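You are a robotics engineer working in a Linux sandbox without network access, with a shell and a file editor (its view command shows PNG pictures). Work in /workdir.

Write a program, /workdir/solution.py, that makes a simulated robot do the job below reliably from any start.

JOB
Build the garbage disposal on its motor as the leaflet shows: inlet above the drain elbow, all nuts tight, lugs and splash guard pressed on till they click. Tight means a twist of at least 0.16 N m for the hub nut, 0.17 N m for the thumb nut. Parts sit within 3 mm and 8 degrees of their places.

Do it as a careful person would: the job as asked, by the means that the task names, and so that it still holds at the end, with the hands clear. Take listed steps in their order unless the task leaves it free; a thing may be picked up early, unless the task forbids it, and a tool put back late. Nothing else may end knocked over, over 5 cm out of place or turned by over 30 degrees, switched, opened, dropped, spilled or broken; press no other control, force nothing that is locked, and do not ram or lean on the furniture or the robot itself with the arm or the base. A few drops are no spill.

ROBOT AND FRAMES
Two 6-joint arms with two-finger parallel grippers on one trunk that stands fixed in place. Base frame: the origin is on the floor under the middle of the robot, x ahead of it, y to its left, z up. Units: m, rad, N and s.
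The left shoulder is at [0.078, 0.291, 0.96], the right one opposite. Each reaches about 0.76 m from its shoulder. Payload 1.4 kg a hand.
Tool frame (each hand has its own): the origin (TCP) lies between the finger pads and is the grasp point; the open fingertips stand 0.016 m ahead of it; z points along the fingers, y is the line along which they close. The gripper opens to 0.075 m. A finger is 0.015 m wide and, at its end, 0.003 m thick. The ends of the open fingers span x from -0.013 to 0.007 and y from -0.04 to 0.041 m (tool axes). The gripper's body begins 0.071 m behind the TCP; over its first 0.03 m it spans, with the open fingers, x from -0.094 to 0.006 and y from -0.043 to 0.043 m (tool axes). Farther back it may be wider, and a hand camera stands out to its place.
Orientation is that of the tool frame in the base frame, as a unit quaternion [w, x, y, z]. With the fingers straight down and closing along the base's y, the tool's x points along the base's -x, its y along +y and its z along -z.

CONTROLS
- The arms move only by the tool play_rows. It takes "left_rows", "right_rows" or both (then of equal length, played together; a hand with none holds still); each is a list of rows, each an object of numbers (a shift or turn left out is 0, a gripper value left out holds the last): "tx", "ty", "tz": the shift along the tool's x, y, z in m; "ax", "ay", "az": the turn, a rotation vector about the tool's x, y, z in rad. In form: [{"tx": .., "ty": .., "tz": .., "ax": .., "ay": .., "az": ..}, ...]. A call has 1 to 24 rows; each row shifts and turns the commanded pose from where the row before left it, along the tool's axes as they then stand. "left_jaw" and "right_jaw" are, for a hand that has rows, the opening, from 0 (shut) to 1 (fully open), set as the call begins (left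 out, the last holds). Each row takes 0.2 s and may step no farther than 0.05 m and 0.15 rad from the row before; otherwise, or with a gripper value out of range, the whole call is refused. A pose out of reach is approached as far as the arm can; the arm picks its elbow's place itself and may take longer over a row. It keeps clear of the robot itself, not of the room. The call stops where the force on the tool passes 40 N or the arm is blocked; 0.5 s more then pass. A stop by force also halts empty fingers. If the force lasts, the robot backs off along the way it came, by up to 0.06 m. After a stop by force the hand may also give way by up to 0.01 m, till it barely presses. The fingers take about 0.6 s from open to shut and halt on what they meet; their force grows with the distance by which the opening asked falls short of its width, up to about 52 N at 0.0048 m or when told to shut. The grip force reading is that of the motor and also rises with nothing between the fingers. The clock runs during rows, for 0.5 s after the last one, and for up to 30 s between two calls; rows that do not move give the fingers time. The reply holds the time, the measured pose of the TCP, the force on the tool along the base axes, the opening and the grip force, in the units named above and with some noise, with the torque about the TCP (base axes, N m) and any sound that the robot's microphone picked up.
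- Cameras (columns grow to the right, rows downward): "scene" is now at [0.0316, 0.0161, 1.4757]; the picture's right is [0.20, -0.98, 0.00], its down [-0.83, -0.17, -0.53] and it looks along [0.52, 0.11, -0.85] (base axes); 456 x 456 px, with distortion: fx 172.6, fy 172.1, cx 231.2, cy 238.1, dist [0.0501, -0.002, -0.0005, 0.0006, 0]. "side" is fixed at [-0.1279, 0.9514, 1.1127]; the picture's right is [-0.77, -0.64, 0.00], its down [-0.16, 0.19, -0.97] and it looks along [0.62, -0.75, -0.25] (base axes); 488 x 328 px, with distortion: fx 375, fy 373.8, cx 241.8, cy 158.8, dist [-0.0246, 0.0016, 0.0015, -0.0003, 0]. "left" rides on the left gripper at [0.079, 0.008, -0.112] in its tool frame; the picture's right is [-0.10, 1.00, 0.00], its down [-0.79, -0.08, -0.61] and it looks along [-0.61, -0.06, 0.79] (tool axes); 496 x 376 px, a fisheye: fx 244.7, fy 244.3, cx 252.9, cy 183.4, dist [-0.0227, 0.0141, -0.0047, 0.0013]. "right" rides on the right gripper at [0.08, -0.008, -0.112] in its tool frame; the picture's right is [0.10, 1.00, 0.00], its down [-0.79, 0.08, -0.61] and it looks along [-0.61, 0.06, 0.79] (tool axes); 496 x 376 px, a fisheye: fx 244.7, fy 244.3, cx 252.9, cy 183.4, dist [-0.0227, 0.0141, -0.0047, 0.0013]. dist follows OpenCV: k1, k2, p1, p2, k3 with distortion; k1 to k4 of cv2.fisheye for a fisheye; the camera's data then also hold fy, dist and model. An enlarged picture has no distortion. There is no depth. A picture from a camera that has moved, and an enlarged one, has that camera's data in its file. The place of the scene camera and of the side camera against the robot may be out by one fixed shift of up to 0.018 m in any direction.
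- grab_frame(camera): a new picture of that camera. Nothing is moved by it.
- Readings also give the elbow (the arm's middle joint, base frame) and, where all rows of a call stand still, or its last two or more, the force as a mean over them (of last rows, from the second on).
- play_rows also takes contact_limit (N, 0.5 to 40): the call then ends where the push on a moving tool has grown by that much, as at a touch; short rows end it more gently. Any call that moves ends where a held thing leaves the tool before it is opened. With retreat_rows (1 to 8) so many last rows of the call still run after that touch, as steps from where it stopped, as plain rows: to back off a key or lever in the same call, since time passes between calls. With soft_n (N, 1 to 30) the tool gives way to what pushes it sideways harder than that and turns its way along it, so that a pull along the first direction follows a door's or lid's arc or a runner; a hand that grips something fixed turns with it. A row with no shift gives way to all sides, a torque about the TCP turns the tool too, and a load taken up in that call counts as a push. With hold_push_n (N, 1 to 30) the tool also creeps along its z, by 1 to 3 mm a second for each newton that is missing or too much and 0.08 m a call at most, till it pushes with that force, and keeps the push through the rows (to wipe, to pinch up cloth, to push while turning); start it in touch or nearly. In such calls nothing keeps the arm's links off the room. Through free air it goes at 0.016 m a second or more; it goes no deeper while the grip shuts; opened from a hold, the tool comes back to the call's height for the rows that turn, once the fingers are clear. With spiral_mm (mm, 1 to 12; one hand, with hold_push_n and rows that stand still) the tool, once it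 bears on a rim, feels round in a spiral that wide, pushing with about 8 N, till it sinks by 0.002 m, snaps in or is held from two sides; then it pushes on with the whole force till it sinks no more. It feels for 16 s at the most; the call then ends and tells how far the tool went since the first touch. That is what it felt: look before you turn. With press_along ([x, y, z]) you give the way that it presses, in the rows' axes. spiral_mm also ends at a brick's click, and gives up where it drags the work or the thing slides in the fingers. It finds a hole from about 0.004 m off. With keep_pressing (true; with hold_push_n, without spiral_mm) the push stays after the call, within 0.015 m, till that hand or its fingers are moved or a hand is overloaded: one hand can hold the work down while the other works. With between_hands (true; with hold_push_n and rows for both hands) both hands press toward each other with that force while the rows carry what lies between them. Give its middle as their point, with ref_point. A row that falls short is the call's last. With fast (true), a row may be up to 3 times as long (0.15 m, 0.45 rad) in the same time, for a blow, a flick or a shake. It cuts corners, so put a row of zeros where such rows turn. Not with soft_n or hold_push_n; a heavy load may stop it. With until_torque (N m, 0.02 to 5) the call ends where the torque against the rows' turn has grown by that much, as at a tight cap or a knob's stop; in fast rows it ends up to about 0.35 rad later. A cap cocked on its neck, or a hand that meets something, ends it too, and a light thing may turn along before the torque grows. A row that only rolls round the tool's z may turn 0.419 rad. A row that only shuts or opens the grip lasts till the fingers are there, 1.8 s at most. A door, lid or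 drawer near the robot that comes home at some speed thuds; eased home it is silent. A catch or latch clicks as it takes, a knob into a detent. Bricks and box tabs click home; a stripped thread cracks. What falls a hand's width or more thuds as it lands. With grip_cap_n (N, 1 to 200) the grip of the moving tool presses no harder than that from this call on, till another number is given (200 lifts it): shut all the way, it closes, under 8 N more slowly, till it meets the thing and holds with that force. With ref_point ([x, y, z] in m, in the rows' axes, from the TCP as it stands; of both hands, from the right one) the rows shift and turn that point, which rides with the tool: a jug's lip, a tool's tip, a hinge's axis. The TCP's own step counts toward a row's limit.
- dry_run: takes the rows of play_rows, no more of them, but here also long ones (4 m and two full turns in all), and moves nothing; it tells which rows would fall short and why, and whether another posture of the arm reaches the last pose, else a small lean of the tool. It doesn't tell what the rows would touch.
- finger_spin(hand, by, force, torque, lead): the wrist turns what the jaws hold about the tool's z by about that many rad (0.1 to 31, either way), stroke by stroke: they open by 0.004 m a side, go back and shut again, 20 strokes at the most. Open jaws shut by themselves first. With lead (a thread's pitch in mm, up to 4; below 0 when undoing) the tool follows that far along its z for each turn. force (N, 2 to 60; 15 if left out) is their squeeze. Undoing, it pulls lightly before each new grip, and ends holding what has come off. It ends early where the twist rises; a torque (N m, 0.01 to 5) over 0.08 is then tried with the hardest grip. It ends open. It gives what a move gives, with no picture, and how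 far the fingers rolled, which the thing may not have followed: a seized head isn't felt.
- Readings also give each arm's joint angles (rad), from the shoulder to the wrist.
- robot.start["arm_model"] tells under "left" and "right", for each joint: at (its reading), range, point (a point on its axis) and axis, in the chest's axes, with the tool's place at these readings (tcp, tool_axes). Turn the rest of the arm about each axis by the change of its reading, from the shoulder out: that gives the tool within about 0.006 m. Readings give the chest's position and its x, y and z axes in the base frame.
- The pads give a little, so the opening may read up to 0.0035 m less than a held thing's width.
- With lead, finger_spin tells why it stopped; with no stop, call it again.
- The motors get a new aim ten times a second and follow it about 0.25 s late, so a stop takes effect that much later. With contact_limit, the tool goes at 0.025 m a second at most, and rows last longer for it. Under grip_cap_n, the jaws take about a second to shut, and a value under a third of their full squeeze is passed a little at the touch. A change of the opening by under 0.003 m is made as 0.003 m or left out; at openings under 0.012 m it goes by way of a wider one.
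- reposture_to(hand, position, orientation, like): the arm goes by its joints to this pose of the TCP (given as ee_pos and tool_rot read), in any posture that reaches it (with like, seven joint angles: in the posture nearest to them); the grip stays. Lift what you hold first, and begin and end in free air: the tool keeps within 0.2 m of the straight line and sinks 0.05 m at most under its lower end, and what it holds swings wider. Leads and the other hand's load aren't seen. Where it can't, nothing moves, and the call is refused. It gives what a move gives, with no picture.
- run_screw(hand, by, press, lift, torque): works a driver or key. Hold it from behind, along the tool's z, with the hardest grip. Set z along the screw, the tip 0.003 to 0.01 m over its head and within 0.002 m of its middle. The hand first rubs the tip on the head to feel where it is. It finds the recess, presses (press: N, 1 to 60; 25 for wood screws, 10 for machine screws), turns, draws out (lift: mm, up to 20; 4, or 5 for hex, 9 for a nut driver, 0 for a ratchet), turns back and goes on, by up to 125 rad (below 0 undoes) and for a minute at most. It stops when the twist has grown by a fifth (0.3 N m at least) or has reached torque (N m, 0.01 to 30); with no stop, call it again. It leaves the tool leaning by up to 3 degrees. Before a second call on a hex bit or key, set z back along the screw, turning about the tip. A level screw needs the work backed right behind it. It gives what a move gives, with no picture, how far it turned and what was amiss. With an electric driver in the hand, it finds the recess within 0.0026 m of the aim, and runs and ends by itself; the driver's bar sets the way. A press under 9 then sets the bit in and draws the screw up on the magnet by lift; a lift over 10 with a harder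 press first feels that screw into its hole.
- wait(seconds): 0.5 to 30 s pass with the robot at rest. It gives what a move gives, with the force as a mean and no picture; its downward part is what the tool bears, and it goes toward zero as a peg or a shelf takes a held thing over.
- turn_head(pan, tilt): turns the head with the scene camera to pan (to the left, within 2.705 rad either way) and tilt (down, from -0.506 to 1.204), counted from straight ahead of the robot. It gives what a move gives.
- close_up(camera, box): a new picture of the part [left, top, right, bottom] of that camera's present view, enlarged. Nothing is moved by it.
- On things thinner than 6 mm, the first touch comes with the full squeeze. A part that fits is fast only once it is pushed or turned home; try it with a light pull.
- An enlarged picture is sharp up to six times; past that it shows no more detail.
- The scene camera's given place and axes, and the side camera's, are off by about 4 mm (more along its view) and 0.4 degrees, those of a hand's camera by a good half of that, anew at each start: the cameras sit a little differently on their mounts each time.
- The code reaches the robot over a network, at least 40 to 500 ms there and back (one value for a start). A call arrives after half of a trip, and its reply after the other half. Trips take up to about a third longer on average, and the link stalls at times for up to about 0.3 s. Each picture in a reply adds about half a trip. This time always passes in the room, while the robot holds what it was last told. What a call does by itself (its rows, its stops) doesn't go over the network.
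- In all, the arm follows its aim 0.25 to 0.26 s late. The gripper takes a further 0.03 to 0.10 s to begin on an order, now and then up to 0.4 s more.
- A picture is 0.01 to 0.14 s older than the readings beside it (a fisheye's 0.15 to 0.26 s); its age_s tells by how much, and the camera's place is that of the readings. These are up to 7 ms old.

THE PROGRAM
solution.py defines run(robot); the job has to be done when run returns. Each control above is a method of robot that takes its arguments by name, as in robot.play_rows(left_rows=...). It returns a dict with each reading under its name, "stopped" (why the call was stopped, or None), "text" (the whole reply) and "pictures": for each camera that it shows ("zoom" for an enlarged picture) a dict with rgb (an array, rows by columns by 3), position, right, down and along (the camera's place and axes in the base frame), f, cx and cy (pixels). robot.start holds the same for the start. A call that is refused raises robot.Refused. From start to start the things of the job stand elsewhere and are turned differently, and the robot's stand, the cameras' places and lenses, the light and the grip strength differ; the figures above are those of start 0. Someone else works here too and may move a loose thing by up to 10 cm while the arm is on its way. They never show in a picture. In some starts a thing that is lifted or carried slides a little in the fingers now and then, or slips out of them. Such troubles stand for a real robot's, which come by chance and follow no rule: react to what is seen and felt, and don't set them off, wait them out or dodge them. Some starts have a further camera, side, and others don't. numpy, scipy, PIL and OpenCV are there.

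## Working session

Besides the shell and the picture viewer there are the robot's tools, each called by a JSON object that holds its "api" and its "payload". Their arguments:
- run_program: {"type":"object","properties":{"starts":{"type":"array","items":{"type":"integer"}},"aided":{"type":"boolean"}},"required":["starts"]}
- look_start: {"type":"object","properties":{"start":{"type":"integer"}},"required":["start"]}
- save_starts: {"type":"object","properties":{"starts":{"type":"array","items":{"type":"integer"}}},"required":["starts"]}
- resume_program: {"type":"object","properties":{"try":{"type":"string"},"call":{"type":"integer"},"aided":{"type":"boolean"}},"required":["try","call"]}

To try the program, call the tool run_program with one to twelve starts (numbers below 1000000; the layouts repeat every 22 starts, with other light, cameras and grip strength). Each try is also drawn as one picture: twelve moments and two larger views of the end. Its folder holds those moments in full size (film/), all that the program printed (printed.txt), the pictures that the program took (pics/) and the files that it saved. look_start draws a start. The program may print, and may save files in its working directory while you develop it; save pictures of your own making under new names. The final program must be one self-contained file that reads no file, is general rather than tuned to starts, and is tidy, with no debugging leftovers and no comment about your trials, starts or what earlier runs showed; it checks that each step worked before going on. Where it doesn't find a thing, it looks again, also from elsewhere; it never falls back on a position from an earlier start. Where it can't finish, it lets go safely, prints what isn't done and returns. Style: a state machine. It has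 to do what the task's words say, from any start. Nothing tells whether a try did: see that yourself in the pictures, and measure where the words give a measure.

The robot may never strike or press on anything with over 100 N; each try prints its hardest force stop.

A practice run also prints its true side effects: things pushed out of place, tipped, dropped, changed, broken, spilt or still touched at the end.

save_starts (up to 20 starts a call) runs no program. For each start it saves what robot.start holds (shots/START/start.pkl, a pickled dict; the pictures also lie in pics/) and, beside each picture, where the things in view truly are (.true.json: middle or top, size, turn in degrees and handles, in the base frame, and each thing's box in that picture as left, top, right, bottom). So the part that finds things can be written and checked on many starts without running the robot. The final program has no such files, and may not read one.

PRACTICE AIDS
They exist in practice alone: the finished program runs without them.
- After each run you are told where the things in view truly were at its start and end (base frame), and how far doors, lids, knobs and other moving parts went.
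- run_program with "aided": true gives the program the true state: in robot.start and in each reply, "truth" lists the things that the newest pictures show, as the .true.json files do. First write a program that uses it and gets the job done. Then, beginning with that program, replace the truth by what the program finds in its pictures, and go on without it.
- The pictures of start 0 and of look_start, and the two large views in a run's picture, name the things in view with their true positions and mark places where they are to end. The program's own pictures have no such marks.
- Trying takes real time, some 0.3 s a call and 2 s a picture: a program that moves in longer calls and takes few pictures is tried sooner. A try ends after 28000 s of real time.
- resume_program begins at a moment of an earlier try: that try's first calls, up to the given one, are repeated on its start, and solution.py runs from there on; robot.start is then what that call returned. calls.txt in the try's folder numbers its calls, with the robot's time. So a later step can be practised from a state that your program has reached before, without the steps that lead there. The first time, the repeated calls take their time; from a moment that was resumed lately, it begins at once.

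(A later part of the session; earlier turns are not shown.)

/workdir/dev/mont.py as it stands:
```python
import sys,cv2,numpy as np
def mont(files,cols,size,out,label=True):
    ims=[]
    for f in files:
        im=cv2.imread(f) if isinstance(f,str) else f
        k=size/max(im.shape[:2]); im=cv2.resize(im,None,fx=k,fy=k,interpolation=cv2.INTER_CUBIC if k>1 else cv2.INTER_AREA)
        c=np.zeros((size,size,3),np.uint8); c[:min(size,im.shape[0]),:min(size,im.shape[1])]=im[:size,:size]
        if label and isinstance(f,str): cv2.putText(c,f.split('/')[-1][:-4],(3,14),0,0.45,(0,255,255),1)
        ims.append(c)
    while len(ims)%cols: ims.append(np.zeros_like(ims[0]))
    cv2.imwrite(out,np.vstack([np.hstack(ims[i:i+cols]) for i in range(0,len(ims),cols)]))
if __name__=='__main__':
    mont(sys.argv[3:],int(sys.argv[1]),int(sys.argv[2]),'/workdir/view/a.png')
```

```bash
cd /workdir; cat src/c_vision.py; cat dev/lib.py dev/models.py
```

```text
# ---------------------------------------------------------------- pictures

class View:
    """An undistorted picture and the pose T of its camera (x right, y down, z along)."""

    def __init__(self, rgb, T, f, cx, cy):
        self.rgb, self.T, self.f, self.c = rgb, T, f, np.array([cx, cy], float)
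        self.log = np.log(rgb.astype(np.float32) + 14)
        self.cache = {}

    def project(self, X):
        P = apply(inv(self.T), X)
        return self.f * P[..., :2] / np.maximum(P[..., 2:], 1e-3) + self.c

    def rays(self, uv):
        d = (np.asarray(uv, float) - self.c) / self.f
        return np.concatenate([d, np.ones(d.shape[:-1] + (1,))], axis=-1) @ self.T[:3, :3].T

    def on_plane(self, uv, z):
        d = self.rays(uv)
        return self.T[:3, 3] + d * ((z - self.T[2, 3]) / d[..., 2:])

    def scale_at(self, X):
        """Pixels to the metre at a point."""
        return self.f / max(apply(inv(self.T), X)[2], 0.02)

    def inside(self, uv, margin=3):
        h, w = self.rgb.shape[:2]
        return (uv >= margin).all(-1) & (uv[..., 0] < w - margin) & (uv[..., 1] < h - margin)

    def smooth(self, blur):
        """The blurred log picture, and the grain of its edge response at each pixel."""
        if blur not in self.cache:
            img = cv2.GaussianBlur(self.log, (0, 0), blur)
            step = max(1, int(round(blur)))
            response = sharp_steps(img[::3, ::step])
            level = img.mean(2)
            bins = np.clip((level - 2.6) / 0.3, 0, 9)
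            sampled = bins[::3, ::step][:, 4:-4].astype(int)
            centres = [b for b in range(10) if (sampled == b).sum() > 150]
            grain = [np.percentile(response[sampled == b], 40) for b in centres]
            grain = np.interp(bins, np.array(centres) + 0.5, grain).astype(np.float32)
            self.cache[blur] = img, np.maximum(grain, 0.002)
        return self.cache[blur]


def camera_pose(picture):
    axes = np.array([picture['right'], picture['down'], picture['along']], float).T
    u, _, v = np.linalg.svd(axes)
    return pose(picture['position'], u @ v)


def lens_pixels(picture, P):
    """Pixels of points given in the camera's frame, through the lens of a whole picture."""
    r = np.hypot(P[..., 0], P[..., 1]) + 1e-9
    k = picture.get('dist', np.zeros(5))
    if picture.get('model') == 'fisheye':
        t = np.arctan2(r, P[..., 2])
        g = t * (1 + k[0] * t ** 2 + k[1] * t ** 4 + k[2] * t ** 6 + k[3] * t ** 8) / r
        a, b = P[..., 0] * g, P[..., 1] * g
    else:
        z = np.maximum(P[..., 2], 1e-3)
        x, y = P[..., 0] / z, P[..., 1] / z
        s = np.minimum(x * x + y * y, 6)
        g = 1 + k[0] * s + k[1] * s * s
        a = x * g + 2 * k[2] * x * y + k[3] * (s + 2 * x * x)
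        b = y * g + 2 * k[3] * x * y + k[2] * (s + 2 * y * y)
    return np.stack([picture['f'] * a + picture['cx'], picture.get('fy', picture['f']) * b + picture['cy']], -1)


def sharp_steps(lines):
    """Strength of sharp steps along lines [line, place, colour]; soft shadow edges give none."""
    g = lines[:, 2:] - lines[:, :-2]
    ridge = g[:, 3:-3] - 0.5 * (g[:, :-6] + g[:, 6:])
    agree = np.where(ridge * g[:, 3:-3] > 0, np.minimum(np.abs(ridge), np.abs(g[:, 3:-3])), 0)
    return np.sqrt((agree ** 2).mean(2))


# ---------------------------------------------------------------- fitting meshes to pictures

def hidden(view, X, solids):
    """Which points lie behind a face of one of the (mesh, pose) pairs."""
    eye = view.T[:3, 3]
    uv = view.project(X).astype(np.float32)
    result = np.zeros(len(X), bool)
    for mesh, T in solids:
        local_eye = apply(inv(T), eye)
        front = ((local_eye - mesh.quads[:, 0]) * mesh.quad_normals).sum(1) > 0
        Q, N = mesh.quads[front], mesh.quad_normals[front]
        corners = view.project(apply(T, Q)).astype(np.float32)
        lo, hi = corners.min(1), corners.max(1)
        i, j = np.nonzero((uv[:, :1] >= lo[:, 0]) & (uv[:, :1] <= hi[:, 0])
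                          & (uv[:, 1:] >= lo[:, 1]) & (uv[:, 1:] <= hi[:, 1]))
        side = np.roll(corners, -1, axis=1)[j] - corners[j]
        to = uv[i, None] - corners[j]
        within = (side[..., 0] * to[..., 1] - side[..., 1] * to[..., 0] <= 1e-4).all(1)
        depth = ((Q[j, 0] - apply(inv(T), X[i])) * N[j]).sum(1)
        result[i[within & (depth > 0.12 * MM)]] = True
    return result


def outline(view, mesh, T, others=(), count=500):
    """Points on the mesh's visible edges (its own frame), their directions, and where they lie on which edge."""
    eye = apply(inv(T), view.T[:3, 3])
    facing = ((eye - mesh.ends[:, :1]) * mesh.normals).sum(2) > 0
    edges = np.flatnonzero((facing[:, 0] != facing[:, 1]) | (mesh.crease & facing.any(1)))
    uv = view.project(apply(T, mesh.ends[edges]))
    length = norm(uv[:, 1] - uv[:, 0]) * view.inside(uv.mean(1), -60)
    total = np.cumsum(length)
    at = np.arange(0.5, total[-1], max(total[-1] / (1.6 * count), 2.0))
    k = np.searchsorted(total, at)
    part = 1 - (total[k] - at) / length[k]
    ends = mesh.ends[edges[k]]
    along = ends[:, 1] - ends[:, 0]
    X = ends[:, 0] + part[:, None] * along
    world = apply(T, X)
    keep = view.inside(view.project(world)) & ~hidden(view, world, [(mesh, T), *others])
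    return X[keep], (along / norm(along)[:, None])[keep], edges[k][keep], part[keep]


def edge_normals(view, T, X, along):
    uv = view.project(apply(T, X))
    t = view.project(apply(T, X + 1e-4 * along)) - uv
    t /= norm(t)[:, None] + 1e-12
    return uv, np.c_[-t[:, 1], t[:, 0]]


def edge_jacobian(view, T, X, normal):
    """How far, in pixels along its normal, each point moves under a nudge of T."""
    world = apply(T, X)
    P = apply(inv(view.T), world)
    g = np.c_[normal, -(normal * P[:, :2]).sum(1) / P[:, 2]] * (view.f / P[:, 2:])
    g = g @ view.T[:3, :3].T
    return np.c_[g, np.cross(world - T[:3, 3], g)]


def edge_evidence(view, uv, normal, reach, blur):
    """For each point, how surely (0 to 1) a sharp edge crosses its normal at each step, and exactly where."""
    img, grain = view.smooth(blur)
    step = max(1.0, blur)
    n = int(np.ceil(reach / step))
    t = np.arange(-n - 5, n + 6) * step
    tangent = np.c_[normal[:, 1], -normal[:, 0]]
    lines = 0
    for s in (-2 * step, 0, 2 * step):
        at = ((uv + s * tangent)[:, None] + t[:, None] * normal[:, None]).astype(np.float32)
        lines = lines + cv2.remap(img, at, None, cv2.INTER_LINEAR, borderMode=cv2.BORDER_REPLICATE) / 3
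    s = sharp_steps(lines)
    floor = cv2.remap(grain, uv[:, None].astype(np.float32), None, cv2.INTER_NEAREST,
                      borderMode=cv2.BORDER_REPLICATE) * 3.5 + 0.008
    left, mid, right = s[:, :-2], s[:, 1:-1], s[:, 2:]
    peak = (mid > left) & (mid >= right)
    offset = np.where(peak, 0.5 * (left - right) / np.minimum(left - 2 * mid + right, -1e-9), 0)
    ratio = (mid / floor) ** 3
    return peak * ratio / (1 + ratio), t[5:-5] + offset * step


def match(evidence, place, shift, width):
    """Each point's likely edge offset near its shift, and the trust in it."""
    w = evidence * np.exp(-0.5 * ((place - shift[:, None]) / width) ** 2)
    total = w.sum(1)
    return (w * place).sum(1) / (total + 1e-9), total / (total + 0.15)


def edge_map(view, shrink):
    """Sharp edges of the shrunken picture, one layer for each of eight directions."""
    key = ('map', shrink)
    if key not in view.cache:
        img = cv2.GaussianBlur(view.log, (0, 0), 1.1)
        img = img - 0.9 * cv2.GaussianBlur(img, (0, 0), 3.0)
        gx, gy = (cv2.Sobel(img, cv2.CV_32F, *d, scale=0.25) for d in ((1, 0), (0, 1)))
        xx, yy, xy = (cv2.blur((g * h).mean(2), (3, 3)) for g, h in ((gx, gx), (gy, gy), (gx, gy)))
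        power = np.hypot(xx - yy, 2 * xy)
        strength = power / (power + (3.0 * view.smooth(1.0)[1] + 0.008) ** 2)
        angle = 0.5 * np.arctan2(2 * xy, xx - yy)
        size = (view.rgb.shape[1] // shrink, view.rgb.shape[0] // shrink)
        layers = []
        for k in range(8):
            layer = (strength * np.cos(angle - k * np.pi / 8) ** 12).astype(np.float32)
            layer = cv2.dilate(layer, np.ones((shrink | 1, shrink | 1), np.uint8))
            layer = cv2.resize(layer[:size[1] * shrink, :size[0] * shrink], size, interpolation=cv2.INTER_AREA)
            layers.append(layer - 0.7 * cv2.blur(layer, (13, 13)))
        view.cache[key] = np.array(layers)
    return view.cache[key]


def sweep(view, mesh, T, others, reach, shrink, best=2):
    """Slides the mesh's outline over the picture; gives the best (score, pixel shift) pairs."""
    X, along = outline(view, mesh, T, others, 160)[:2]
    if len(X) < 20:
        return []
    uv, normal = edge_normals(view, T, X, along)
    n = int(np.ceil(reach / shrink)) + 1
    layers = np.pad(edge_map(view, shrink), ((0, 0), (n, n + 1), (n, n + 1)))
    windows = np.lib.stride_tricks.sliding_window_view(layers, (2 * n + 1, 2 * n + 1), axis=(1, 2))
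    k = np.round(np.arctan2(normal[:, 1], normal[:, 0]) * 8 / np.pi).astype(int) % 8
    u, v = ((uv + 0.5) // shrink).astype(int).T
    score = windows[k, v, u].mean(0)
    peaks = np.argwhere(score >= cv2.dilate(score, np.ones((5, 5), np.uint8)))
    peaks = peaks[np.argsort(-score[tuple(peaks.T)])[:best]]
    return [(score[tuple(p)], (p[::-1] - n) * float(shrink)) for p in peaks]


class Fit:
    """A mesh's pose T, its covariance, and the share of its outline that the picture bears out."""

    def __init__(self, T, cov, score, points):
        self.T, self.cov, self.score, self.points = T, cov, score, points


def refine(view, mesh, T, prior, cov, others=(), widths=(6, 3, 1.5)):
    """Draws the mesh's edges onto those of the picture, held loosely to a prior pose."""
    stiff = np.linalg.inv(cov)
    for width in widths:
        X, along = outline(view, mesh, T, others, 250 if width > 2 else 500)[:2]
        if len(X) < 20:
            return Fit(T, cov, 0.0, 0)
        uv, normal = edge_normals(view, T, X, along)
        J = edge_jacobian(view, T, X, normal)
        evidence, place = edge_evidence(view, uv, normal, 3.5 * width, 1.5 if width > 4 else 1.0)
        away = apart(T, prior)
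        d = np.zeros(6)
        for w in width * np.array([1, 1, 0.8, 0.8, 0.65, 0.65, 0.55, 0.55]):
            target, trust = match(evidence, place, J @ d, w)
            weight = trust * min(1.0, 60 / len(X)) / (0.5 * w) ** 2
            H = J.T @ (weight[:, None] * J) + stiff
            d = np.linalg.solve(H, J.T @ (weight * target) - stiff @ away)
        T = nudge(T, d)
    near = evidence * np.exp(-0.5 * ((place - (J @ d)[:, None]) / 1.2) ** 2)
    return Fit(T, np.linalg.inv(H), near.max(1).mean(), len(X))


def locate(view, mesh, prior, cov, others=(), yaws=(0.0,), tries=3):
    """Finds a mesh in a picture, within about three deviations of the prior pose."""
    middle = apply(prior, mesh.middle)
    scale = view.scale_at(middle)
    ray = middle - view.T[:3, 3]
    ray /= norm(ray)
    lever = np.c_[np.eye(3), -skew(middle - prior[:3, 3])]
    P = apply(inv(view.T), middle)
    A = np.c_[np.eye(2), -P[:2] / P[2]] * scale @ view.T[:3, :3].T @ lever
    S = A @ cov @ A.T
    gain = cov @ A.T @ np.linalg.inv(S + np.eye(2))
    reach = min(3 * np.sqrt(np.linalg.eigvalsh(S)[1]) + 4, 260)
    shrink = int(np.clip(max(mesh.radius * scale / 45, reach / 45), 2, 5))
    rest = cov - gain @ A @ cov
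    depth = ray @ lever @ rest @ lever.T @ ray
    depth_step = 1.5 * shrink / (mesh.radius * scale) * P[2]
    steps = min(int(2.5 * np.sqrt(depth) / depth_step + 0.3), 3)
    found = []
    for yaw in yaws:
        start = prior @ flat(0, 0, 0, yaw)
        for k in range(-steps, steps + 1):
            push = rest @ lever.T @ ray / (depth + 1e-14) * k * depth_step
            for score, shift in sweep(view, mesh, nudge(start, push), others, reach, shrink):
                cost = 0.002 * shift @ np.linalg.solve(S + 9 * np.eye(2), shift)
                found.append((score - cost, start, push + gain @ shift))
    found.sort(key=lambda c: -c[0])
    best = Fit(prior, cov, 0.0, 0)
    for score, start, d in found[:tries]:
        if score < 0.6 * found[0][0]:
            break
        fit = refine(view, mesh, nudge(start, d), start, cov, others, (2.0 * shrink, 1.0 * shrink, 1.5))
        if fit.score > best.score:
            best = fit
    return best
import os,pickle,glob,json,time,sys
os.environ.setdefault('OMP_NUM_THREADS','1');os.environ.setdefault('OPENBLAS_NUM_THREADS','1')
for _f in ('a_geom','c_vision'): exec(compile(open(f'/workdir/src/{_f}.py').read(),_f,'exec'))
np.set_printoptions(precision=2,suppress=True,linewidth=170)
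from mont import mont
def mkview(p,T=None): return View(p['rgb'],camera_pose(p) if T is None else T,p['f'],p['cx'],p['cy'])
def draw(view,items,k=2,gamma=.6,flip=False,crop=None,others=()):
    im=(255*(view.rgb[...,::-1]/255.)**gamma).astype(np.uint8)
    im=cv2.resize(im,None,fx=k,fy=k,interpolation=cv2.INTER_CUBIC)
    U=[]
    for n,(m,T) in enumerate(items):
        X=outline(view,m,T,[it for j,it in enumerate(items) if j!=n]+list(others),500)[0]
        for u in (view.project(apply(T,X))+.5)*k-.5:
            cv2.circle(im,(int(round(u[0]*16)),int(round(u[1]*16))),14,[(0,0,255),(0,255,0),(255,255,0),(255,0,255)][n%4],-1,cv2.LINE_AA,4);
            if n==0:U.append(u)
    if crop and len(U):
        U=np.array(U);c=(U.max(0)+U.min(0))/2;h=(U.max(0)-U.min(0)).max()/2*crop
        im=cv2.getRectSubPix(im,(int(2*h),int(2*h)),tuple(map(float,c)))
    return im[::-1,::-1].copy() if flip else im
# parametric models, for measuring
import sys; sys.path.insert(0,'/workdir/dev')
from lib import *
def ring(ri,ro,z0,z1,c,ci=0):
    p=[(ri,z0),(ro-c,z0),(ro,z0+c),(ro,z1-c),(ro-c,z1)]
    p+=[(ri+ci,z1),(ri,z1-ci)] if ci else [(ri,z1)]
    return p+[(ri,z0)]
def seal(ri=6.4,ro=14,h=10,c=1): return Mesh(lathe(ring(ri,ro,0,h,c),32))
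def turntable(R=50,t=4,c=.6,rh=13,h=16,ch=1,ri=6.4,pr=33,pa=3,ph=14,pc=.8,hr=41,ha=2.4,hs=20):
    s=[lathe([(R-c,0),(R,c),(R,t-c),(R-c,t),(rh,t),(rh,h-ch),(rh-ch,h),(ri,h),(ri,0)],48)]
    for k in (1,-1):
        s.append(lathe([(pa,t),(pa,ph-pc),(pa-pc,ph),(0,ph)],16,(k*pr,0,0)))
        for j in range(-2,3): s.append(turned(lathe([(ha,t+.2),(0,t+.2)],16,(0,k*hr,0)),j*hs))
    return Mesh(*s)
def lug(ri=3.4,ro=6.5,h=11,L=13,w=4.5,hw=10.5,zw=0.1):
    return Mesh(lathe([(ri,0),(ro,0),(ro,h),(ri,h),(ri,0)],24),block(4.5,L,-w,w,zw,hw),block(-L,-4.5,-w,w,zw,hw))
def hub(R=13,h=13,c=1,ri=4.3,zb=.1): return Mesh(lathe([(ri,zb),(R,zb),(R,h-c),(R-c,h),(ri,h),(ri,zb)],6))
def thumb(R=12.5,h=28,c=.8,ri=3.4,rs=8.2,z=13,d=.12,zb=.1):
    k=np.tile([1,1,1-d,1-d],12)
    return Mesh(lathe([(rs,z),(R,z+.01),(R,h-c),(R-c,h),(ri,h),(ri,z)],48,shape=k),lathe([(0,zb),(rs,zb),(rs,z+.01)],24))
def grind(ri=51.5,ro=55,h=32,c=.6,zb=.1): return Mesh(lathe([(ri,zb),(ro,zb),(ro,h-c),(ro-c,h),(ri,h),(ri,zb)],64))
def gasket(ri=56,ro=67,h=9,c=1): return Mesh(lathe(ring(ri,ro,0,h,c),64))
def guard(ro=50,h=20,c=2,ri=36,ci=2,zf=3.3,rh=10.7,zh=2,cb=1.3): return Mesh(lathe([(ro-cb,0),(ro,cb),(ro,h-c),(ro-c,h),(ri+ci,h),(ri,h-ci),(ri,zf),(rh,zh)],48))
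def stopper(R=35,t=8,c=1,rk=11,h=30,ck=2,zk=17,rs=6.5,zb=.5): return Mesh(lathe([(0,zb),(R,zb),(R,t-c),(R-c,t),(0,t)],48),lathe([(rs,t),(rs,zk),(rk,zk+.01),(rk,h-ck),(rk-ck,h),(0,h)],32))
def mount(ri=44.4,ro=58,t=4,c=.5,a=56,b=63,w=12,z0=.5,h=16):
    return Mesh(lathe(ring(ri,ro,0,t,c),64),*[turned(block(a,b,-w,w,z0,h),k*120+30) for k in range(3)])
def hopper(R=68,t=5,rb=60,zb=25,rc=42,zc=55,rs=47,zs=59,rn=43,h=84,ri=40,zi=62,E=95,re=12,rh=3.5,w=10,te=5,iz=39.5,ir=7.8,ir2=10,ix=75,ix2=82):
    s=[lathe([(R,0),(R,t),(rb,t),(rb,zb),(rc,zc),(rs,zc+.01),(rs,zs),(rn,zs),(rn,h),(ri,h),(ri,zi),(52,20)],48)]
    for k in (60,180,300):
        s+=[turned(lathe([(rh,0),(re,0),(re,te),(rh,te),(rh,0)],24,(E,0,0)),k),turned(block(62,E-6,-w,w,0,te-.2),k)]
    s.append(turned(lathe([(ir,40),(ir,ix),(ir2,ix+.01),(ir2,ix2),(0,ix2)],20),90,1)+[0,0,iz])
    return Mesh(*s)
def motor(rb=63,z0=3,zb=111,R=68,H=140,ri=56,zf=127,s1=6,z1=153,s2=4,z2=163,sc=1,E=95,w=10,re=10.5,za=129,zt=140,ro=9,zo=149,rs=2.8,zs=165,er=17,ez=100,ex=84,eb=21,e0=46):
    s=[lathe([(rb,z0),(rb,zb),(R,zb+.01),(R,H),(ri,H),(ri,zf),(0,zf)],64),lathe([(s1,zf),(s1,z1-sc),(s1-sc,z1),(s2,z1),(s2,z2-sc),(s2-sc,z2),(0,z2)],20)]
    for k in (60,180,300):
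        s+=[turned(lathe([(0,za),(re,za),(re,zt),(ro,zt),(ro,zo),(rs,zo),(rs,zs-.6),(rs-.6,zs),(0,zs)],20,(E,0,0)),k),turned(block(62,E-3,-w,w,za,zt-.2),k)]
    a=np.radians(np.arange(0,91,15))
    s.append(tube([(55,ez),(ex-5,ez)]+list(zip(ex+eb*np.sin(a),ez-eb+eb*np.cos(a)))+[(ex+eb,ez-eb-5),(ex+eb,e0)],er))
    return Mesh(*s)
MAKE={'disposal motor':motor,'shaft seal':seal,'turntable':turntable,'grind ring':grind,'chamber gasket':gasket,'disposal hopper':hopper,'mounting ring':mount,'disposal stopper':stopper,'swivel lug':lug,'hub nut':hub,'thumb nut':thumb,'splash guard':guard}
OFFS={'disposal motor':(11,0),'disposal hopper':(-12.5,0),'mounting ring':(0,-2.5)}
def truth_pose(t):
    y=np.radians(t['yaw']);o=np.array(OFFS.get(t['name'],(0,0))+(0,))*MM
    c=np.array(t['centre'])-rot(2,y)@o
    return flat(c[0],c[1],t['foot_top_z'][0],y)

import inspect
PFILE='/workdir/dev/dims.json'
def dims(nm):
    d={k:float(v.default) for k,v in inspect.signature(MAKE[nm]).parameters.items()}
    if os.path.exists(PFILE): d.update({k:v for k,v in json.load(open(PFILE)).get(MAKE[nm].__name__,{}).items() if k in d})
    return d
def savedims(nm,d):
    a=json.load(open(PFILE)) if os.path.exists(PFILE) else {}
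    a[MAKE[nm].__name__]={k:round(float(v),3) for k,v in d.items()};json.dump(a,open(PFILE,'w'))
YAWS={'hub nut':np.radians(np.arange(-30,30,10)),'thumb nut':np.radians(np.arange(-15,15,7.5))}
```

```bash
cd /workdir; cat dev/x_base.py dev/x_arm.py dev/kin0.py dev/overview.py dev/t2.py; python3 dev/overview.py | head -40; cat solution.py | tail -50
```

```text
import numpy as np, os, time, pickle
from scipy.spatial.transform import Rotation as Rot
np.set_printoptions(precision=4,suppress=True,linewidth=170)
R0=np.diag([-1.,1,-1])
def Rx(a): c,s=np.cos(a),np.sin(a); return np.array([[1,0,0],[0,c,-s],[0,s,c]])
def Ry(a): c,s=np.cos(a),np.sin(a); return np.array([[c,0,s],[0,1,0],[-s,0,c]])
def Rz(a): c,s=np.cos(a),np.sin(a); return np.array([[c,-s,0],[s,c,0],[0,0,1]])
def quat(q): return Rot.from_quat([q[1],q[2],q[3],q[0]]).as_matrix()
def rv(R): return Rot.from_matrix(R).as_rotvec()
def ex(v): return Rot.from_rotvec(v).as_matrix()
def tool(yaw=0,tilt=0,az=None):
    az=yaw if az is None else az
    return Rz(az)@Ry(-tilt)@Rz(yaw-az)@R0
class A:
    def __init__(s,robot,h):
        s.robot=robot;s.h=h;s.take(robot.start);s.cp=s.p.copy();s.cR=s.R.copy()
    def take(s,r):
        s.r=r;s.p=np.array(r[s.h+'_ee_pos']);s.R=quat(r[s.h+'_tool_rot']);s.F=np.array(r[s.h+'_force']);s.q=np.array(r[s.h+'_joint angles'])
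    def go(s,p,R=None,step=0.03,still=0,jaw=None,show=True,**kw):
        p=np.array(p,float);R=s.cR if R is None else R
        w=rv(s.cR.T@R);n=int(max(1,np.ceil(np.linalg.norm(p-s.cp)/step),np.ceil(np.linalg.norm(w)/0.13)))
        rows=[];Rc=s.cR.copy()
        for i in range(n):
            t=Rc.T@(p-s.cp)/n;a=w/n
            rows.append(dict(tx=t[0],ty=t[1],tz=t[2],ax=a[0],ay=a[1],az=a[2]));Rc=Rc@ex(a)
        rows+=[dict(tx=0.)]*still
        rows=[{k:float(v) for k,v in r.items()} for r in rows]
        if jaw is not None: kw[s.h+'_jaw']=jaw
        for i in range(0,len(rows),24):
            r=s.robot.play_rows(**{s.h+'_rows':rows[i:i+24]},**kw)
            if r['stopped']: break
        s.take(r);s.cp=p;s.cR=R
        if show: print(s.h,'t',r['t'],'cmd',p,'err mm',(s.p-p)*1000,'deg',np.degrees(rv(s.R@R.T)),'F',s.F,'gap',r[s.h+'_finger_gap'],r['stopped'],list(r['pictures']))
        if r['stopped']: s.cp=s.p.copy();s.cR=s.R.copy()
        return r
import cv2
def proj(pic,X):
    X=np.atleast_2d(X)-pic['position'];x=X@pic['right'];y=X@pic['down'];z=X@pic['along']
    a,b=x/z,y/z
    m=pic.get('model')
    if m=='fisheye':
        r=np.hypot(a,b)+1e-9;th=np.arctan(r);k=pic['dist'];d=th*(1+k[0]*th**2+k[1]*th**4+k[2]*th**6+k[3]*th**8)/r;a,b=a*d,b*d
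    elif m=='radial':
        k=pic['dist'];r2=a*a+b*b;d=1+k[0]*r2+k[1]*r2*r2
        a,b=a*d+2*k[2]*a*b+k[3]*(r2+2*a*a),b*d+k[2]*(r2+2*b*b)+2*k[3]*a*b
    return np.c_[pic['f']*a+pic['cx'],pic.get('fy',pic['f'])*b+pic['cy']]
def boxof(pic,c,rad,minpx=0):
    c=np.array(c);P=np.array([c+rad*np.array(v) for v in [pic['right'],-pic['right'],pic['down'],-pic['down']]])
    u=proj(pic,P);m=(u.max(0)+u.min(0))/2;h=max((u.max(0)-u.min(0)).max(),minpx)/2
    H,W=pic['rgb'].shape[:2]
    return [float(max(0,m[0]-h)),float(max(0,m[1]-h)),float(min(W,m[0]+h)),float(min(H,m[1]+h))]
BASE={'left':np.array([.06,.3]),'right':np.array([.06,-.3])}
def azim(h,p): return np.arctan2(p[1]-BASE[h][1],p[0]-BASE[h][0])
def rebase(s):
    d=s.cp-s.p;n=np.linalg.norm(d)
    if n>.005: s.cp=s.p+d*.002/n
    w=rv(s.cR@s.R.T);n=np.linalg.norm(w)
    if n>.02: s.cR=ex(w*.006/n)@s.R
_go=A.go
def go(s,*a,free=True,**k):
    k.setdefault('show',False);r=_go(s,*a,**k)
    if free: rebase(s)
    return r
A.go=go
import pickle, numpy as np, json
from scipy.spatial.transform import Rotation as Rot
np.set_printoptions(precision=4,suppress=True,linewidth=150)
def zero(m):
    # unwind to zero config
    P=np.array(m['point']);A=np.array(m['axis']);at=np.array(m['at']);tcp=np.array(m['tcp']);R=np.array(m['tool_axes']).T
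    ref=np.array([0,0,0,np.pi/2,np.pi/2,np.pi/2,0])
    for i in range(7):
        if i==2: continue
        Q=Rot.from_rotvec(A[i]/np.linalg.norm(A[i])*(ref[i]-at[i])).as_matrix()
        for j in range(i+1,7):
            P[j]=P[i]+Q@(P[j]-P[i]);A[j]=Q@A[j]
        tcp=P[i]+Q@(tcp-P[i]);R=Q@R
    return P,A,tcp,R
for h in ('left','right'):
    out=[zero(pickle.load(open(f'shots/{s}/start.pkl','rb'))['arm_model'][h]) for s in range(22)]
    for k in range(4):
        x=np.array([o[k] for o in out]); print(h,k); print(x.mean(0)); print('sd',x.std(0).max())
L=np.array([.06,.3]);R=np.array([.06,-.3])
for s in range(22):
    th=json.load(open(f'shots/{s}/pics/000_scene.true.json'))['things']
    o=[]
    for t in th[:15]:
        c=np.array(t['centre'][:2]);dl=np.linalg.norm(c-L);dr=np.linalg.norm(c-R)
        o.append(f"{t['name'].split()[-1][:4]} {dl*100:.0f}/{dr*100:.0f}")
    print(s,' '.join(o))
    st=pickle.load(open(f'shots/{s}/start.pkl','rb'))
    print('     ',{c:(p['rgb'].shape[:2],p['f']) for c,p in st['pictures'].items()})
import pickle, json, numpy as np, cv2, glob
allth={}
for s in range(22):
    st=pickle.load(open(f'shots/{s}/start.pkl','rb'))
    th=json.load(open(f'shots/{s}/pics/000_scene.true.json'))['things']
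    print('start',s,'cams',list(st['pictures']),st['left_ee_pos'],st['right_ee_pos'],st['head pan, tilt'],st['chest position'])
    for t in th:
        allth.setdefault(t['name'],[]).append(t['centre']+[t['yaw'],t['tilt']]+t['size'])
    if s<22:
        print('   ',' | '.join(f"{t['name'].split()[-1]} {t['centre'][0]:.2f},{t['centre'][1]:.2f},{t['yaw']:.0f}" for t in th), th[0]['foot_top_z'])
for k,v in allth.items():
    v=np.array(v); print(k,len(v),v.min(0),v.max(0))
# scene camera correction + initial poses
from models import *
from scipy.optimize import least_squares
L=pickle.load(open('all.pkl','rb'))
M={nm:mk(**dims(nm)) for nm,mk in MAKE.items()}
for s in (14,18,21,4,13):
    E=[e for e in L if e['cam']=='scene' and e['s']==s and e['name']!='all']
    Tc=camera_pose(E[0]['pic']);T0=Tc
    for it in range(2):
        obs=[]
        for e in E:
            v=mkview(e['pic'],Tc);m=M[e['name']];T=truth_pose(e['truth'])
            f=locate(v,m,T,spread((10,10,.1) if it==0 else (2,2,.05),(.01,.01,2)),yaws=YAWS.get(e['name'],(0,)))
            e['T']=f.T;e['score']=f.score
            if f.score>.45 and e['name'] not in('disposal motor','disposal hopper','mounting ring'):
                P=apply(inv(Tc),apply(f.T,m.middle));obs.append((P[:2]/P[2],apply(T,m.middle)))
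        def res(d):
            return np.concatenate([(lambda P:(P[:2]/P[2]-u)*P[2]*1000)(apply(inv(nudge(Tc,d)),X)) for u,X in obs])
        r=least_squares(res,np.zeros(6),loss='soft_l1',f_scale=.4);Told=Tc;Tc=nudge(Tc,r.x)
        print(s,len(obs),np.std(r.fun),apart(Tc,T0)*[1e3,1e3,1e3,57.3,57.3,57.3])
    for e in E:
        e['Tc']=Tc;v=mkview(e['pic'],Tc);m=M[e['name']];T=truth_pose(e['truth'])
        f=locate(v,m,T,spread((2,2,.05),(.01,.01,2)),yaws=YAWS.get(e['name'],(0,)));e['T']=f.T;e['score']=f.score
        d=apart(f.T,T)
        if e['name'] in('disposal motor','disposal hopper','mounting ring'): print('  ',e['name'],round(f.score,2),T[:3,:3].T@d[:3]*1e3,d[5]*57.3)
for e in L:
    if e['cam'] in('left','right') and e['name'] in MAKE and 'model' not in e['pic']:
        v=mkview(e['pic']);m=M[e['name']];T=truth_pose(e['truth']);e['Tc']=v.T
        A=np.eye(6);A[:3,3:]=-skew(T[:3,3]-e['p'])
        f=locate(v,m,T,A@spread(7,2.5)@A.T,yaws=YAWS.get(e['name'],(0,)))
        e['T']=f.T;e['score']=f.score
pickle.dump(L,open('all.pkl','wb'))
for nm in MAKE: print(nm,np.array([e['score'] for e in L if e['name']==nm and 'score' in e and e['cam']!='scene']))
start 0 cams ['scene', 'right', 'left', 'side'] [0.2944, 0.1573, 1.0273] [0.2558, -0.0986, 1.0269] [0.204, 1.011] [-0.0001, -0.0, 0.9601]
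    motor 0.57,0.06,-5 | seal 0.74,0.20,79 | turntable 0.64,-0.13,-94 | ring 0.40,0.31,-93 | gasket 0.39,0.53,9 | hopper 0.71,0.46,102 | ring 0.64,-0.30,-105 | stopper 0.49,-0.33,-65 | lug 0.41,0.19,-138 | lug 0.34,-0.06,-13 | nut 0.35,-0.18,44 | nut 0.36,-0.01,-172 | nut 0.39,0.09,-165 | nut 0.36,0.04,58 | guard 0.48,-0.17,101 [0.74, 0.905]
start 1 cams ['scene', 'right', 'left', 'side'] [0.2946, 0.1599, 1.026] [0.2734, -0.4507, 1.0235] [0.218, 0.995] [-0.0001, -0.0001, 0.96]
    motor 0.55,0.09,-90 | seal 0.33,0.18,61 | turntable 0.59,-0.11,171 | ring 0.36,0.30,167 | gasket 0.42,0.48,-95 | hopper 0.63,0.35,168 | ring 0.65,-0.30,89 | stopper 0.40,-0.12,66 | lug 0.42,0.14,116 | lug 0.38,0.08,-91 | nut 0.48,0.28,-45 | nut 0.36,-0.24,-84 | nut 0.32,-0.08,-113 | nut 0.39,-0.20,95 | guard 0.50,-0.27,-145 [0.74, 0.905]
start 2 cams ['scene', 'right', 'left', 'side'] [0.297, 0.4469, 1.027] [0.3985, -0.299, 0.8834] [0.403, 0.935] [-0.0, -0.0, 0.9599]
    motor 0.49,0.34,-90 | seal 0.63,0.53,-152 | turntable 0.56,0.11,5 | ring 0.34,0.55,-90 | gasket 0.36,0.72,160 | hopper 0.61,0.70,94 | ring 0.55,-0.08,12 | stopper 0.43,0.13,160 | lug 0.33,0.45,-147 | lug 0.62,0.28,159 | nut 0.36,0.27,67 | nut 0.30,0.22,19 | nut 0.34,0.17,91 | nut 0.36,0.22,7 | guard 0.39,-0.06,122 [0.74, 0.905]
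start 3 cams ['scene', 'right', 'left', 'side'] [0.2721, 0.4517, 1.0255] [0.2841, -0.1766, 1.0268] [0.035, 0.829] [0.0, 0.0, 0.9599]
    motor 0.62,0.08,20 | seal 0.36,0.23,40 | turntable 0.68,-0.17,-48 | ring 0.47,0.29,4 | gasket 0.56,0.59,-93 | hopper 0.79,0.37,137 | ring 0.65,-0.41,174 | stopper 0.51,-0.11,-64 | lug 0.39,-0.18,-11 | lug 0.44,0.04,59 | nut 0.41,0.18,146 | nut 0.42,-0.09,-171 | nut 0.43,-0.29,-56 | nut 0.36,-0.28,-67 | guard 0.52,-0.28,-90 [0.74, 0.905]
start 4 cams ['scene', 'right', 'left', 'side'] [0.3046, 0.3005, 1.0231] [0.2859, -0.1794, 1.0258] [0.012, 1.065] [-0.0001, 0.0, 0.9601]
    motor 0.59,0.06,-94 | seal 0.31,0.29,-173 | turntable 0.61,-0.22,-51 | ring 0.33,0.15,147 | gasket 0.39,0.40,91 | hopper 0.68,0.34,170 | ring 0.59,-0.47,-17 | stopper 0.45,-0.16,-44 | lug 0.43,0.05,-93 | lug 0.43,-0.26,89 | nut 0.37,-0.01,-146 | nut 0.33,-0.11,-112 | nut 0.43,-0.01,21 | nut 0.31,-0.01,147 | guard 0.43,-0.37,-168 [0.74, 0.905]
start 5 cams ['scene', 'right', 'left', 'side'] [0.3045, 0.2483, 1.0264] [0.2629, -0.0738, 1.0263] [0.176, 1.002] [0.0001, 0.0, 0.9601]
    motor 0.64,0.21,13 | seal 0.43,0.09,122 | turntable 0.55,-0.01,-66 | ring 0.32,0.39,173 | gasket 0.37,0.64,48 | hopper 0.63,0.48,-25 | ring 0.58,-0.27,-39 | stopper 0.41,-0.15,158 | lug 0.27,0.18,-111 | lug 0.42,0.21,18 | nut 0.33,-0.08,-88 | nut 0.34,-0.01,-117 | nut 0.30,-0.18,63 | nut 0.30,-0.29,108 | guard 0.40,-0.30,-80 [0.74, 0.905]
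start 6 cams ['scene', 'right', 'left', 'side'] [0.2851, 0.1736, 1.0268] [0.3964, -0.3001, 0.8838] [0.183, 0.815] [0.0, -0.0002, 0.96]
    motor 0.65,0.18,176 | seal 0.49,0.16,-84 | turntable 0.61,-0.05,81 | ring 0.47,0.40,175 | gasket 0.48,0.59,40 | hopper 0.79,0.48,-11 | ring 0.66,-0.34,-155 | stopper 0.46,-0.07,-102 | lug 0.43,0.11,7 | lug 0.39,0.33,89 | nut 0.37,-0.24,-138 | nut 0.39,0.12,-166 | nut 0.40,-0.17,-88 | nut 0.38,0.04,98 | guard 0.49,-0.28,83 [0.74, 0.905]
start 7 cams ['scene', 'right', 'left', 'side'] [0.2776, 0.1842, 1.0255] [0.399, -0.3007, 0.8836] [0.23, 1.084] [0.0001, 0.0001, 0.9599]
    motor 0.55,0.14,-90 | seal 0.67,0.16,-37 | turntable 0.60,-0.06,-72 | ring 0.39,0.41,-81 | gasket 0.45,0.66,38 | hopper 0.68,0.41,-113 | ring 0.62,-0.27,-137 | stopper 0.38,-0.06,114 | lug 0.36,0.22,60 | lug 0.38,0.03,123 | nut 0.42,0.13,174 | nut 0.37,0.28,-123 | nut 0.36,0.12,-140 | nut 0.33,-0.14,75 | guard 0.44,-0.21,98 [0.74, 0.905]
start 8 cams ['scene', 'right', 'left', 'side'] [0.2643, 0.4617, 1.0252] [0.2869, -0.1651, 1.0272] [0.047, 1.051] [0.0, 0.0001, 0.9599]
    motor 0.57,0.09,167 | seal 0.39,0.09,-132 | turntable 0.63,-0.11,-173 | ring 0.41,0.30,-81 | gasket 0.42,0.56,67 | hopper 0.67,0.41,-52 | ring 0.61,-0.27,-138 | stopper 0.43,-0.15,111 | lug 0.58,0.24,-119 | lug 0.40,0.14,8 | nut 0.34,0.10,-112 | nut 0.35,-0.35,102 | nut 0.44,-0.38,-110 | nut 0.43,-0.07,-134 | guard 0.46,-0.27,-90 [0.74, 0.905]
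start 9 cams ['scene', 'right', 'left', 'side'] [0.3004, 0.2566, 1.0268] [0.3924, -0.302, 0.8846] [0.25, 1.012] [-0.0001, 0.0001, 0.96]
    motor 0.58,0.25,-171 | seal 0.41,0.30,-56 | turntable 0.63,0.00,5 | ring 0.36,0.44,-62 | gasket 0.41,0.64,178 | hopper 0.63,0.51,-67 | ring 0.55,-0.21,-75 | stopper 0.31,0.11,-28 | lug 0.50,0.02,82 | lug 0.40,0.23,-49 | nut 0.34,0.31,65 | nut 0.54,0.10,-36 | nut 0.46,-0.03,-73 | nut 0.50,-0.11,7 | guard 0.39,-0.12,-84 [0.74, 0.905]
start 10 cams ['scene', 'right', 'left', 'side'] [0.2939, 0.1592, 1.0259] [0.2727, -0.449, 1.023] [0.112, 0.916] [-0.0001, 0.0, 0.9601]
    motor 0.54,0.09,-90 | seal 0.37,0.12,-88 | turntable 0.62,-0.12,-43 | ring 0.40,0.30,-90 | gasket 0.43,0.59,105 | hopper 0.62,0.37,69 | ring 0.62,-0.29,-34 | stopper 0.49,-0.15,-89 | lug 0.38,0.44,166 | lug 0.33,0.08,-48 | nut 0.38,0.07,-41 | nut 0.31,-0.10,-131 | nut 0.40,-0.06,37 | nut 0.33,-0.30,-28 | guard 0.44,-0.31,-80 [0.74, 0.905]
start 11 cams ['scene', 'right', 'left', 'side'] [0.2293, 0.3214, 1.0253] [0.3964, -0.3023, 0.8837] [0.335, 1.145] [0.0001, 0.0, 0.9601]
    motor 0.49,0.30,-91 | seal 0.34,0.33,165 | turntable 0.57,0.07,11 | ring 0.33,0.52,-168 | gasket 0.39,0.72,6 | hopper 0.66,0.59,7 | ring 0.59,-0.10,-6 | stopper 0.44,0.08,-79 | lug 0.37,0.27,146 | lug 0.64,0.37,-172 | nut 0.28,0.26,-71 | nut 0.45,0.49,-81 | nut 0.33,0.17,54 | nut 0.29,0.40,-45 | guard 0.45,-0.14,174 [0.74, 0.905]
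start 12 cams ['scene', 'right', 'left', 'side'] [0.2779, 0.1848, 1.0272] [0.3989, -0.3001, 0.8834] [0.225, 0.923] [0.0002, 0.0001, 0.96]
    motor 0.56,0.22,98 | seal 0.35,0.24,-21 | turntable 0.61,0.01,20 | ring 0.35,0.42,103 | gasket 0.34,0.65,-53 | hopper 0.58,0.54,141 | ring 0.61,-0.22,-114 | stopper 0.47,-0.05,89 | lug 0.43,0.03,-95 | lug 0.41,0.14,91 | nut 0.36,0.18,-42 | nut 0.41,0.19,94 | nut 0.38,-0.03,179 | nut 0.32,-0.01,-115 | guard 0.45,-0.29,160 [0.74, 0.905]
start 13 cams ['scene', 'right', 'left', 'side'] [0.2576, 0.0882, 1.0276] [0.2888, -0.1622, 1.0269] [0.164, 0.986] [-0.0, -0.0, 0.96]
    motor 0.62,0.10,170 | seal 0.38,0.10,172 | turntable 0.63,-0.09,93 | ring 0.39,0.26,-75 | gasket 0.36,0.47,-5 | hopper 0.60,0.38,-149 | ring 0.61,-0.38,33 | stopper 0.50,-0.12,-113 | lug 0.33,0.08,71 | lug 0.42,0.04,-59 | nut 0.44,0.09,72 | nut 0.33,-0.02,-171 | nut 0.42,-0.19,-134 | nut 0.36,0.03,-93 | guard 0.43,-0.34,84 [0.74, 0.905]
start 14 cams ['scene', 'right', 'left', 'side'] [0.2717, 0.2849, 1.0252] [0.3981, -0.3026, 0.883] [0.394, 1.08] [-0.0001, 0.0003, 0.9599]
    motor 0.45,0.28,-88 | seal 0.24,0.34,-27 | turntable 0.46,0.08,-97 | ring 0.31,0.54,-94 | gasket 0.35,0.76,-73 | hopper 0.55,0.53,163 | ring 0.51,-0.14,95 | stopper 0.34,0.05,94 | lug 0.29,0.33,-147 | lug 0.30,0.21,30 | nut 0.24,0.02,-63 | nut 0.32,0.26,-156 | nut 0.58,0.23,178 | nut 0.31,0.14,-74 | guard 0.35,-0.10,-84 [0.74, 0.905]
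start 15 cams ['scene', 'right', 'left', 'side'] [0.2984, 0.4414, 1.0253] [0.3981, -0.3025, 0.8832] [0.878, 1.028] [-0.0, 0.0002, 0.9601]
    motor 0.39,0.44,-47 | seal 0.30,0.21,65 | turntable 0.61,0.36,92 | ring 0.14,0.55,-31 | gasket -0.03,0.64,138 | hopper 0.21,0.78,-70 | ring 0.72,0.24,44 | stopper 0.50,0.20,-51 | lug 0.28,0.55,158 | lug 0.29,0.30,51 | nut 0.37,0.24,-38 | nut 0.49,0.11,134 | nut 0.48,0.05,-89 | nut 0.41,0.21,-134 | guard 0.61,0.13,145 [0.74, 0.905]
start 16 cams ['scene', 'right', 'left', 'side'] [0.2618, 0.0739, 1.0265] [0.2583, -0.4673, 1.0245] [0.099, 1.002] [-0.0001, 0.0, 0.9601]
    motor 0.57,0.02,-92 | seal 0.34,-0.10,83 | turntable 0.67,-0.20,-94 | ring 0.38,0.24,-73 | gasket 0.46,0.46,-101 | hopper 0.65,0.28,-1 | ring 0.60,-0.42,163 | stopper 0.47,-0.18,163 | lug 0.42,-0.04,102 | lug 0.37,0.10,-164 | nut 0.38,0.02,-113 | nut 0.33,-0.37,63 | nut 0.38,-0.04,-74 | nut 0.56,-0.22,-89 | guard 0.45,-0.35,-10 [0.74, 0.905]
start 17 cams ['scene', 'right', 'left', 'side'] [0.3078, 0.3022, 1.0256] [0.2524, -0.3019, 1.0255] [-0.531, 1.04] [-0.0001, 0.0, 0.9601]
    motor 0.49,-0.37,-136 | seal 0.48,-0.19,15 | turntable 0.36,-0.55,-135 | ring 0.57,-0.07,-44 | gasket 0.72,0.07,-118 | hopper 0.77,-0.19,-27 | ring 0.24,-0.67,-139 | stopper 0.06,-0.48,-149 | lug 0.47,-0.03,-36 | lug 0.27,-0.29,-89 | nut 0.54,-0.17,91 | nut 0.32,-0.45,-167 | nut 0.40,-0.23,-78 | nut 0.35,-0.21,-69 | guard 0.16,-0.56,-130 [0.74, 0.905]
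start 18 cams ['scene', 'right', 'left', 'side'] [0.3077, 0.3001, 1.0227] [0.2828, -0.2794, 1.0246] [-0.229, 1.114] [-0.0003, -0.0001, 0.96]
    motor 0.49,-0.16,-90 | seal 0.32,-0.05,-116 | turntable 0.51,-0.36,91 | ring 0.30,0.06,-2 | gasket 0.31,0.24,-48 | hopper 0.61,0.17,142 | ring 0.54,-0.52,177 | stopper 0.32,-0.25,-70 | lug 0.45,0.06,12 | lug 0.66,-0.16,-118 | nut 0.31,-0.55,-175 | nut 0.31,-0.42,64 | nut 0.40,-0.01,-164 | nut 0.28,-0.48,39 | guard 0.41,-0.50,-87 [0.74, 0.905]
start 19 cams ['scene', 'right', 'left', 'side'] [0.2411, 0.4838, 1.0246] [0.2617, -0.0764, 1.0263] [0.159, 1.025] [0.0001, 0.0, 0.96]
    motor 0.59,0.08,-92 | seal 0.46,0.07,-39 | turntable 0.63,-0.14,-96 | ring 0.44,0.35,-113 | gasket 0.49,0.62,-102 | hopper 0.78,0.34,-106 | ring 0.62,-0.34,88 | stopper 0.37,-0.12,-3 | lug 0.42,0.24,-33 | lug 0.38,-0.06,-179 | nut 0.40,0.07,-118 | nut 0.38,0.12,75 | nut 0.53,0.24,-127 | nut 0.43,-0.01,-37 | guard 0.46,-0.33,72 [0.74, 0.905]
    log=[]
    def park(h):
        s=1 if h=='left' else -1
        a=arms[h]
        a.go([a.cp[0],a.cp[1],.97])
        a.go([.06+.17*np.cos(.6),s*(.3+.17*np.sin(.6)),1.0],tool(s*.6))
    park('left');park('right')
    th=robot.start['truth'][:15]
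    sc=robot.grab_frame(camera='scene')['pictures']['scene']
    sd=robot.grab_frame(camera='side')['pictures']['side']
    log.append(dict(name='all',cam='scene',pic=sc))
    for t in th:
        r=robot.close_up(camera='scene',box=boxof(sc,t['centre'],max(t['size'])*.6,70))
        log.append(dict(name=t['name'],cam='scene',pic=r['pictures']['zoom'],truth=t))
        if t['name'] in ('disposal motor','disposal hopper','grind ring','chamber gasket'):
            r=robot.close_up(camera='side',box=boxof(sd,t['centre'],max(t['size'])*.55,70))
            log.append(dict(name=t['name'],cam='side',pic=r['pictures']['zoom'],truth=t))
    for h in arms:
        a=arms[h];o='left' if h=='right' else 'right'
        for t in th:
            c=np.array(t['centre']);d=np.linalg.norm(c[:2]-BASE[h])
            if d>np.linalg.norm(c[:2]-BASE[o]) or d>0.70 or d<.38: continue
            az=azim(h,c);u=np.array([np.cos(az),np.sin(az),0])
            top=t['foot_top_z'][1]
            big=max(t['size'])
            p=c-u*(big/2+.02);p[2]=max(top+.02,.80);tilt=.65
            m=np.array(th[0]['centre']);hp=np.array(th[5]['centre'])
            if top<.8 and (np.linalg.norm(p[:2]-m[:2])<.19 or np.linalg.norm(p[:2]-hp[:2])<.17 or np.linalg.norm((p-.15*u)[:2]-m[:2])<.19): continue
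            if top>.8: p=c-u*.13;p[2]=top
            a.go([a.cp[0],a.cp[1],.96]);a.go([p[0],p[1],.96],tool(az,tilt,az))
            a.go(p,still=1)
            r=robot.grab_frame(camera=h);f=r['pictures'][h]
            log.append(dict(name=t['name'],cam=h,pic=f,truth=t,q=a.q,p=a.p,R=a.R))
            r=robot.close_up(camera=h,box=boxof(f,c,max(t['size'])*.5+.015,80))
            log.append(dict(name=t['name'],cam=h,pic=r['pictures']['zoom'],truth=t,q=a.q,p=a.p,R=a.R))
        a.go([a.cp[0],a.cp[1],.96]);park(h)
    # the grippers seen by the other hand
    L,R=arms['left'],arms['right']
    R.go([.30,-.10,.97],tool(0))
    L.go([.30,.12,.98],tool(-1.57,.9))
    for yaw,jaw in ((0,1),(0,0),(1.57,1),(1.57,.5),(1.57,0)):
        R.go([.30,-.10,.97],tool(yaw),jaw=jaw,still=4)
        f=robot.grab_frame(camera='left')['pictures']['left']
        r=robot.close_up(camera='left',box=boxof(f,R.p+[0,0,.08],.15))
        log.append(dict(name='gripper',cam='left',pic=r['pictures']['zoom'],p=R.p,R=R.R,jaw=jaw))
        r=robot.close_up(camera='left',box=boxof(f,R.p+[0,0,.02],.06))
        log.append(dict(name='gripper',cam='left',pic=r['pictures']['zoom'],p=R.p,R=R.R,jaw=jaw))
        r=robot.close_up(camera='right',box=[110,50,390,330])
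        log.append(dict(name='own',cam='right',pic=r['pictures']['zoom'],p=R.p,R=R.R,jaw=jaw,gap=R.r['right_finger_gap']))
    pickle.dump((log,th),open('log.pkl','wb'))
```

View /workdir/start0/pics/000_scene.png

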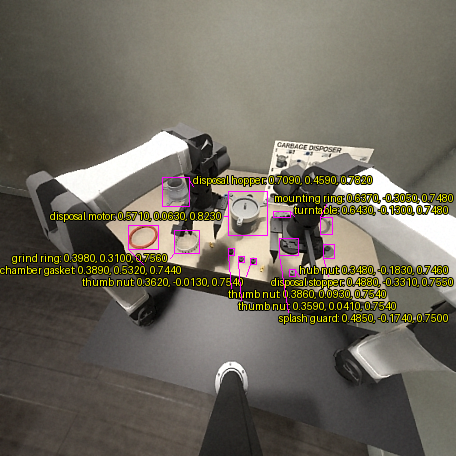

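View /workdir/start0/pics/000_side.png

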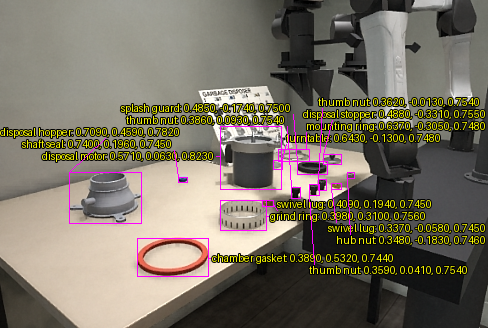

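```bash
cd /workdir/dev; cat mont.py; cat > g1.py <<'E'
from lib import *
L=pickle.load(open('set2.pkl','rb'))
G=[e for e in L if e['name'] in('gripper','own')]
for i,e in enumerate(G): print(i,e['name'],e.get('s'),e['jaw'],e.get('gap'),round(e['pic']['f']))
ims=[(255*(G[i]['pic']['rgb'][...,::-1]/255.)**.5).astype(np.uint8) for i in (0,1,2,6,10,14)]
cv2.imwrite('../view/a.png',np.vstack([np.hstack([cv2.resize(x,(496,496)) for x in ims[:3]]),np.hstack([cv2.resize(x,(496,496)) for x in ims[3:]])]))
E
python3 g1.py | head -32
```

```text
import sys,cv2,numpy as np
def mont(files,cols,size,out,label=True):
    ims=[]
    for f in files:
        im=cv2.imread(f) if isinstance(f,str) else f
        k=size/max(im.shape[:2]); im=cv2.resize(im,None,fx=k,fy=k,interpolation=cv2.INTER_CUBIC if k>1 else cv2.INTER_AREA)
        c=np.zeros((size,size,3),np.uint8); c[:min(size,im.shape[0]),:min(size,im.shape[1])]=im[:size,:size]
        if label and isinstance(f,str): cv2.putText(c,f.split('/')[-1][:-4],(3,14),0,0.45,(0,255,255),1)
        ims.append(c)
    while len(ims)%cols: ims.append(np.zeros_like(ims[0]))
    cv2.imwrite(out,np.vstack([np.hstack(ims[i:i+cols]) for i in range(0,len(ims),cols)]))
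if __name__=='__main__':
    mont(sys.argv[3:],int(sys.argv[1]),int(sys.argv[2]),'/workdir/view/a.png')
0 gripper 4 1 None 524
1 gripper 4 1 None 1455
2 own 4 1 0.0751 324
3 gripper 4 0 None 524
4 gripper 4 0 None 1455
5 own 4 0 0.0 324
6 gripper 4 1 None 520
7 gripper 4 1 None 1446
8 own 4 1 0.0748 324
9 gripper 4 0.5 None 520
10 gripper 4 0.5 None 1443
11 own 4 0.5 0.0378 324
12 gripper 4 0 None 520
13 gripper 4 0 None 1446
14 own 4 0 0.0 324
15 gripper 13 1 None 529
16 gripper 13 1 None 1462
17 own 13 1 0.075 324
18 gripper 13 0 None 528
19 gripper 13 0 None 1457
20 own 13 0 0.0 324
21 gripper 13 1 None 528
22 gripper 13 1 None 1457
23 own 13 1 0.075 324
24 gripper 13 0.5 None 529
25 gripper 13 0.5 None 1464
26 own 13 0.5 0.038 324
27 gripper 13 0 None 529
28 gripper 13 0 None 1459
29 own 13 0 0.0 324
```

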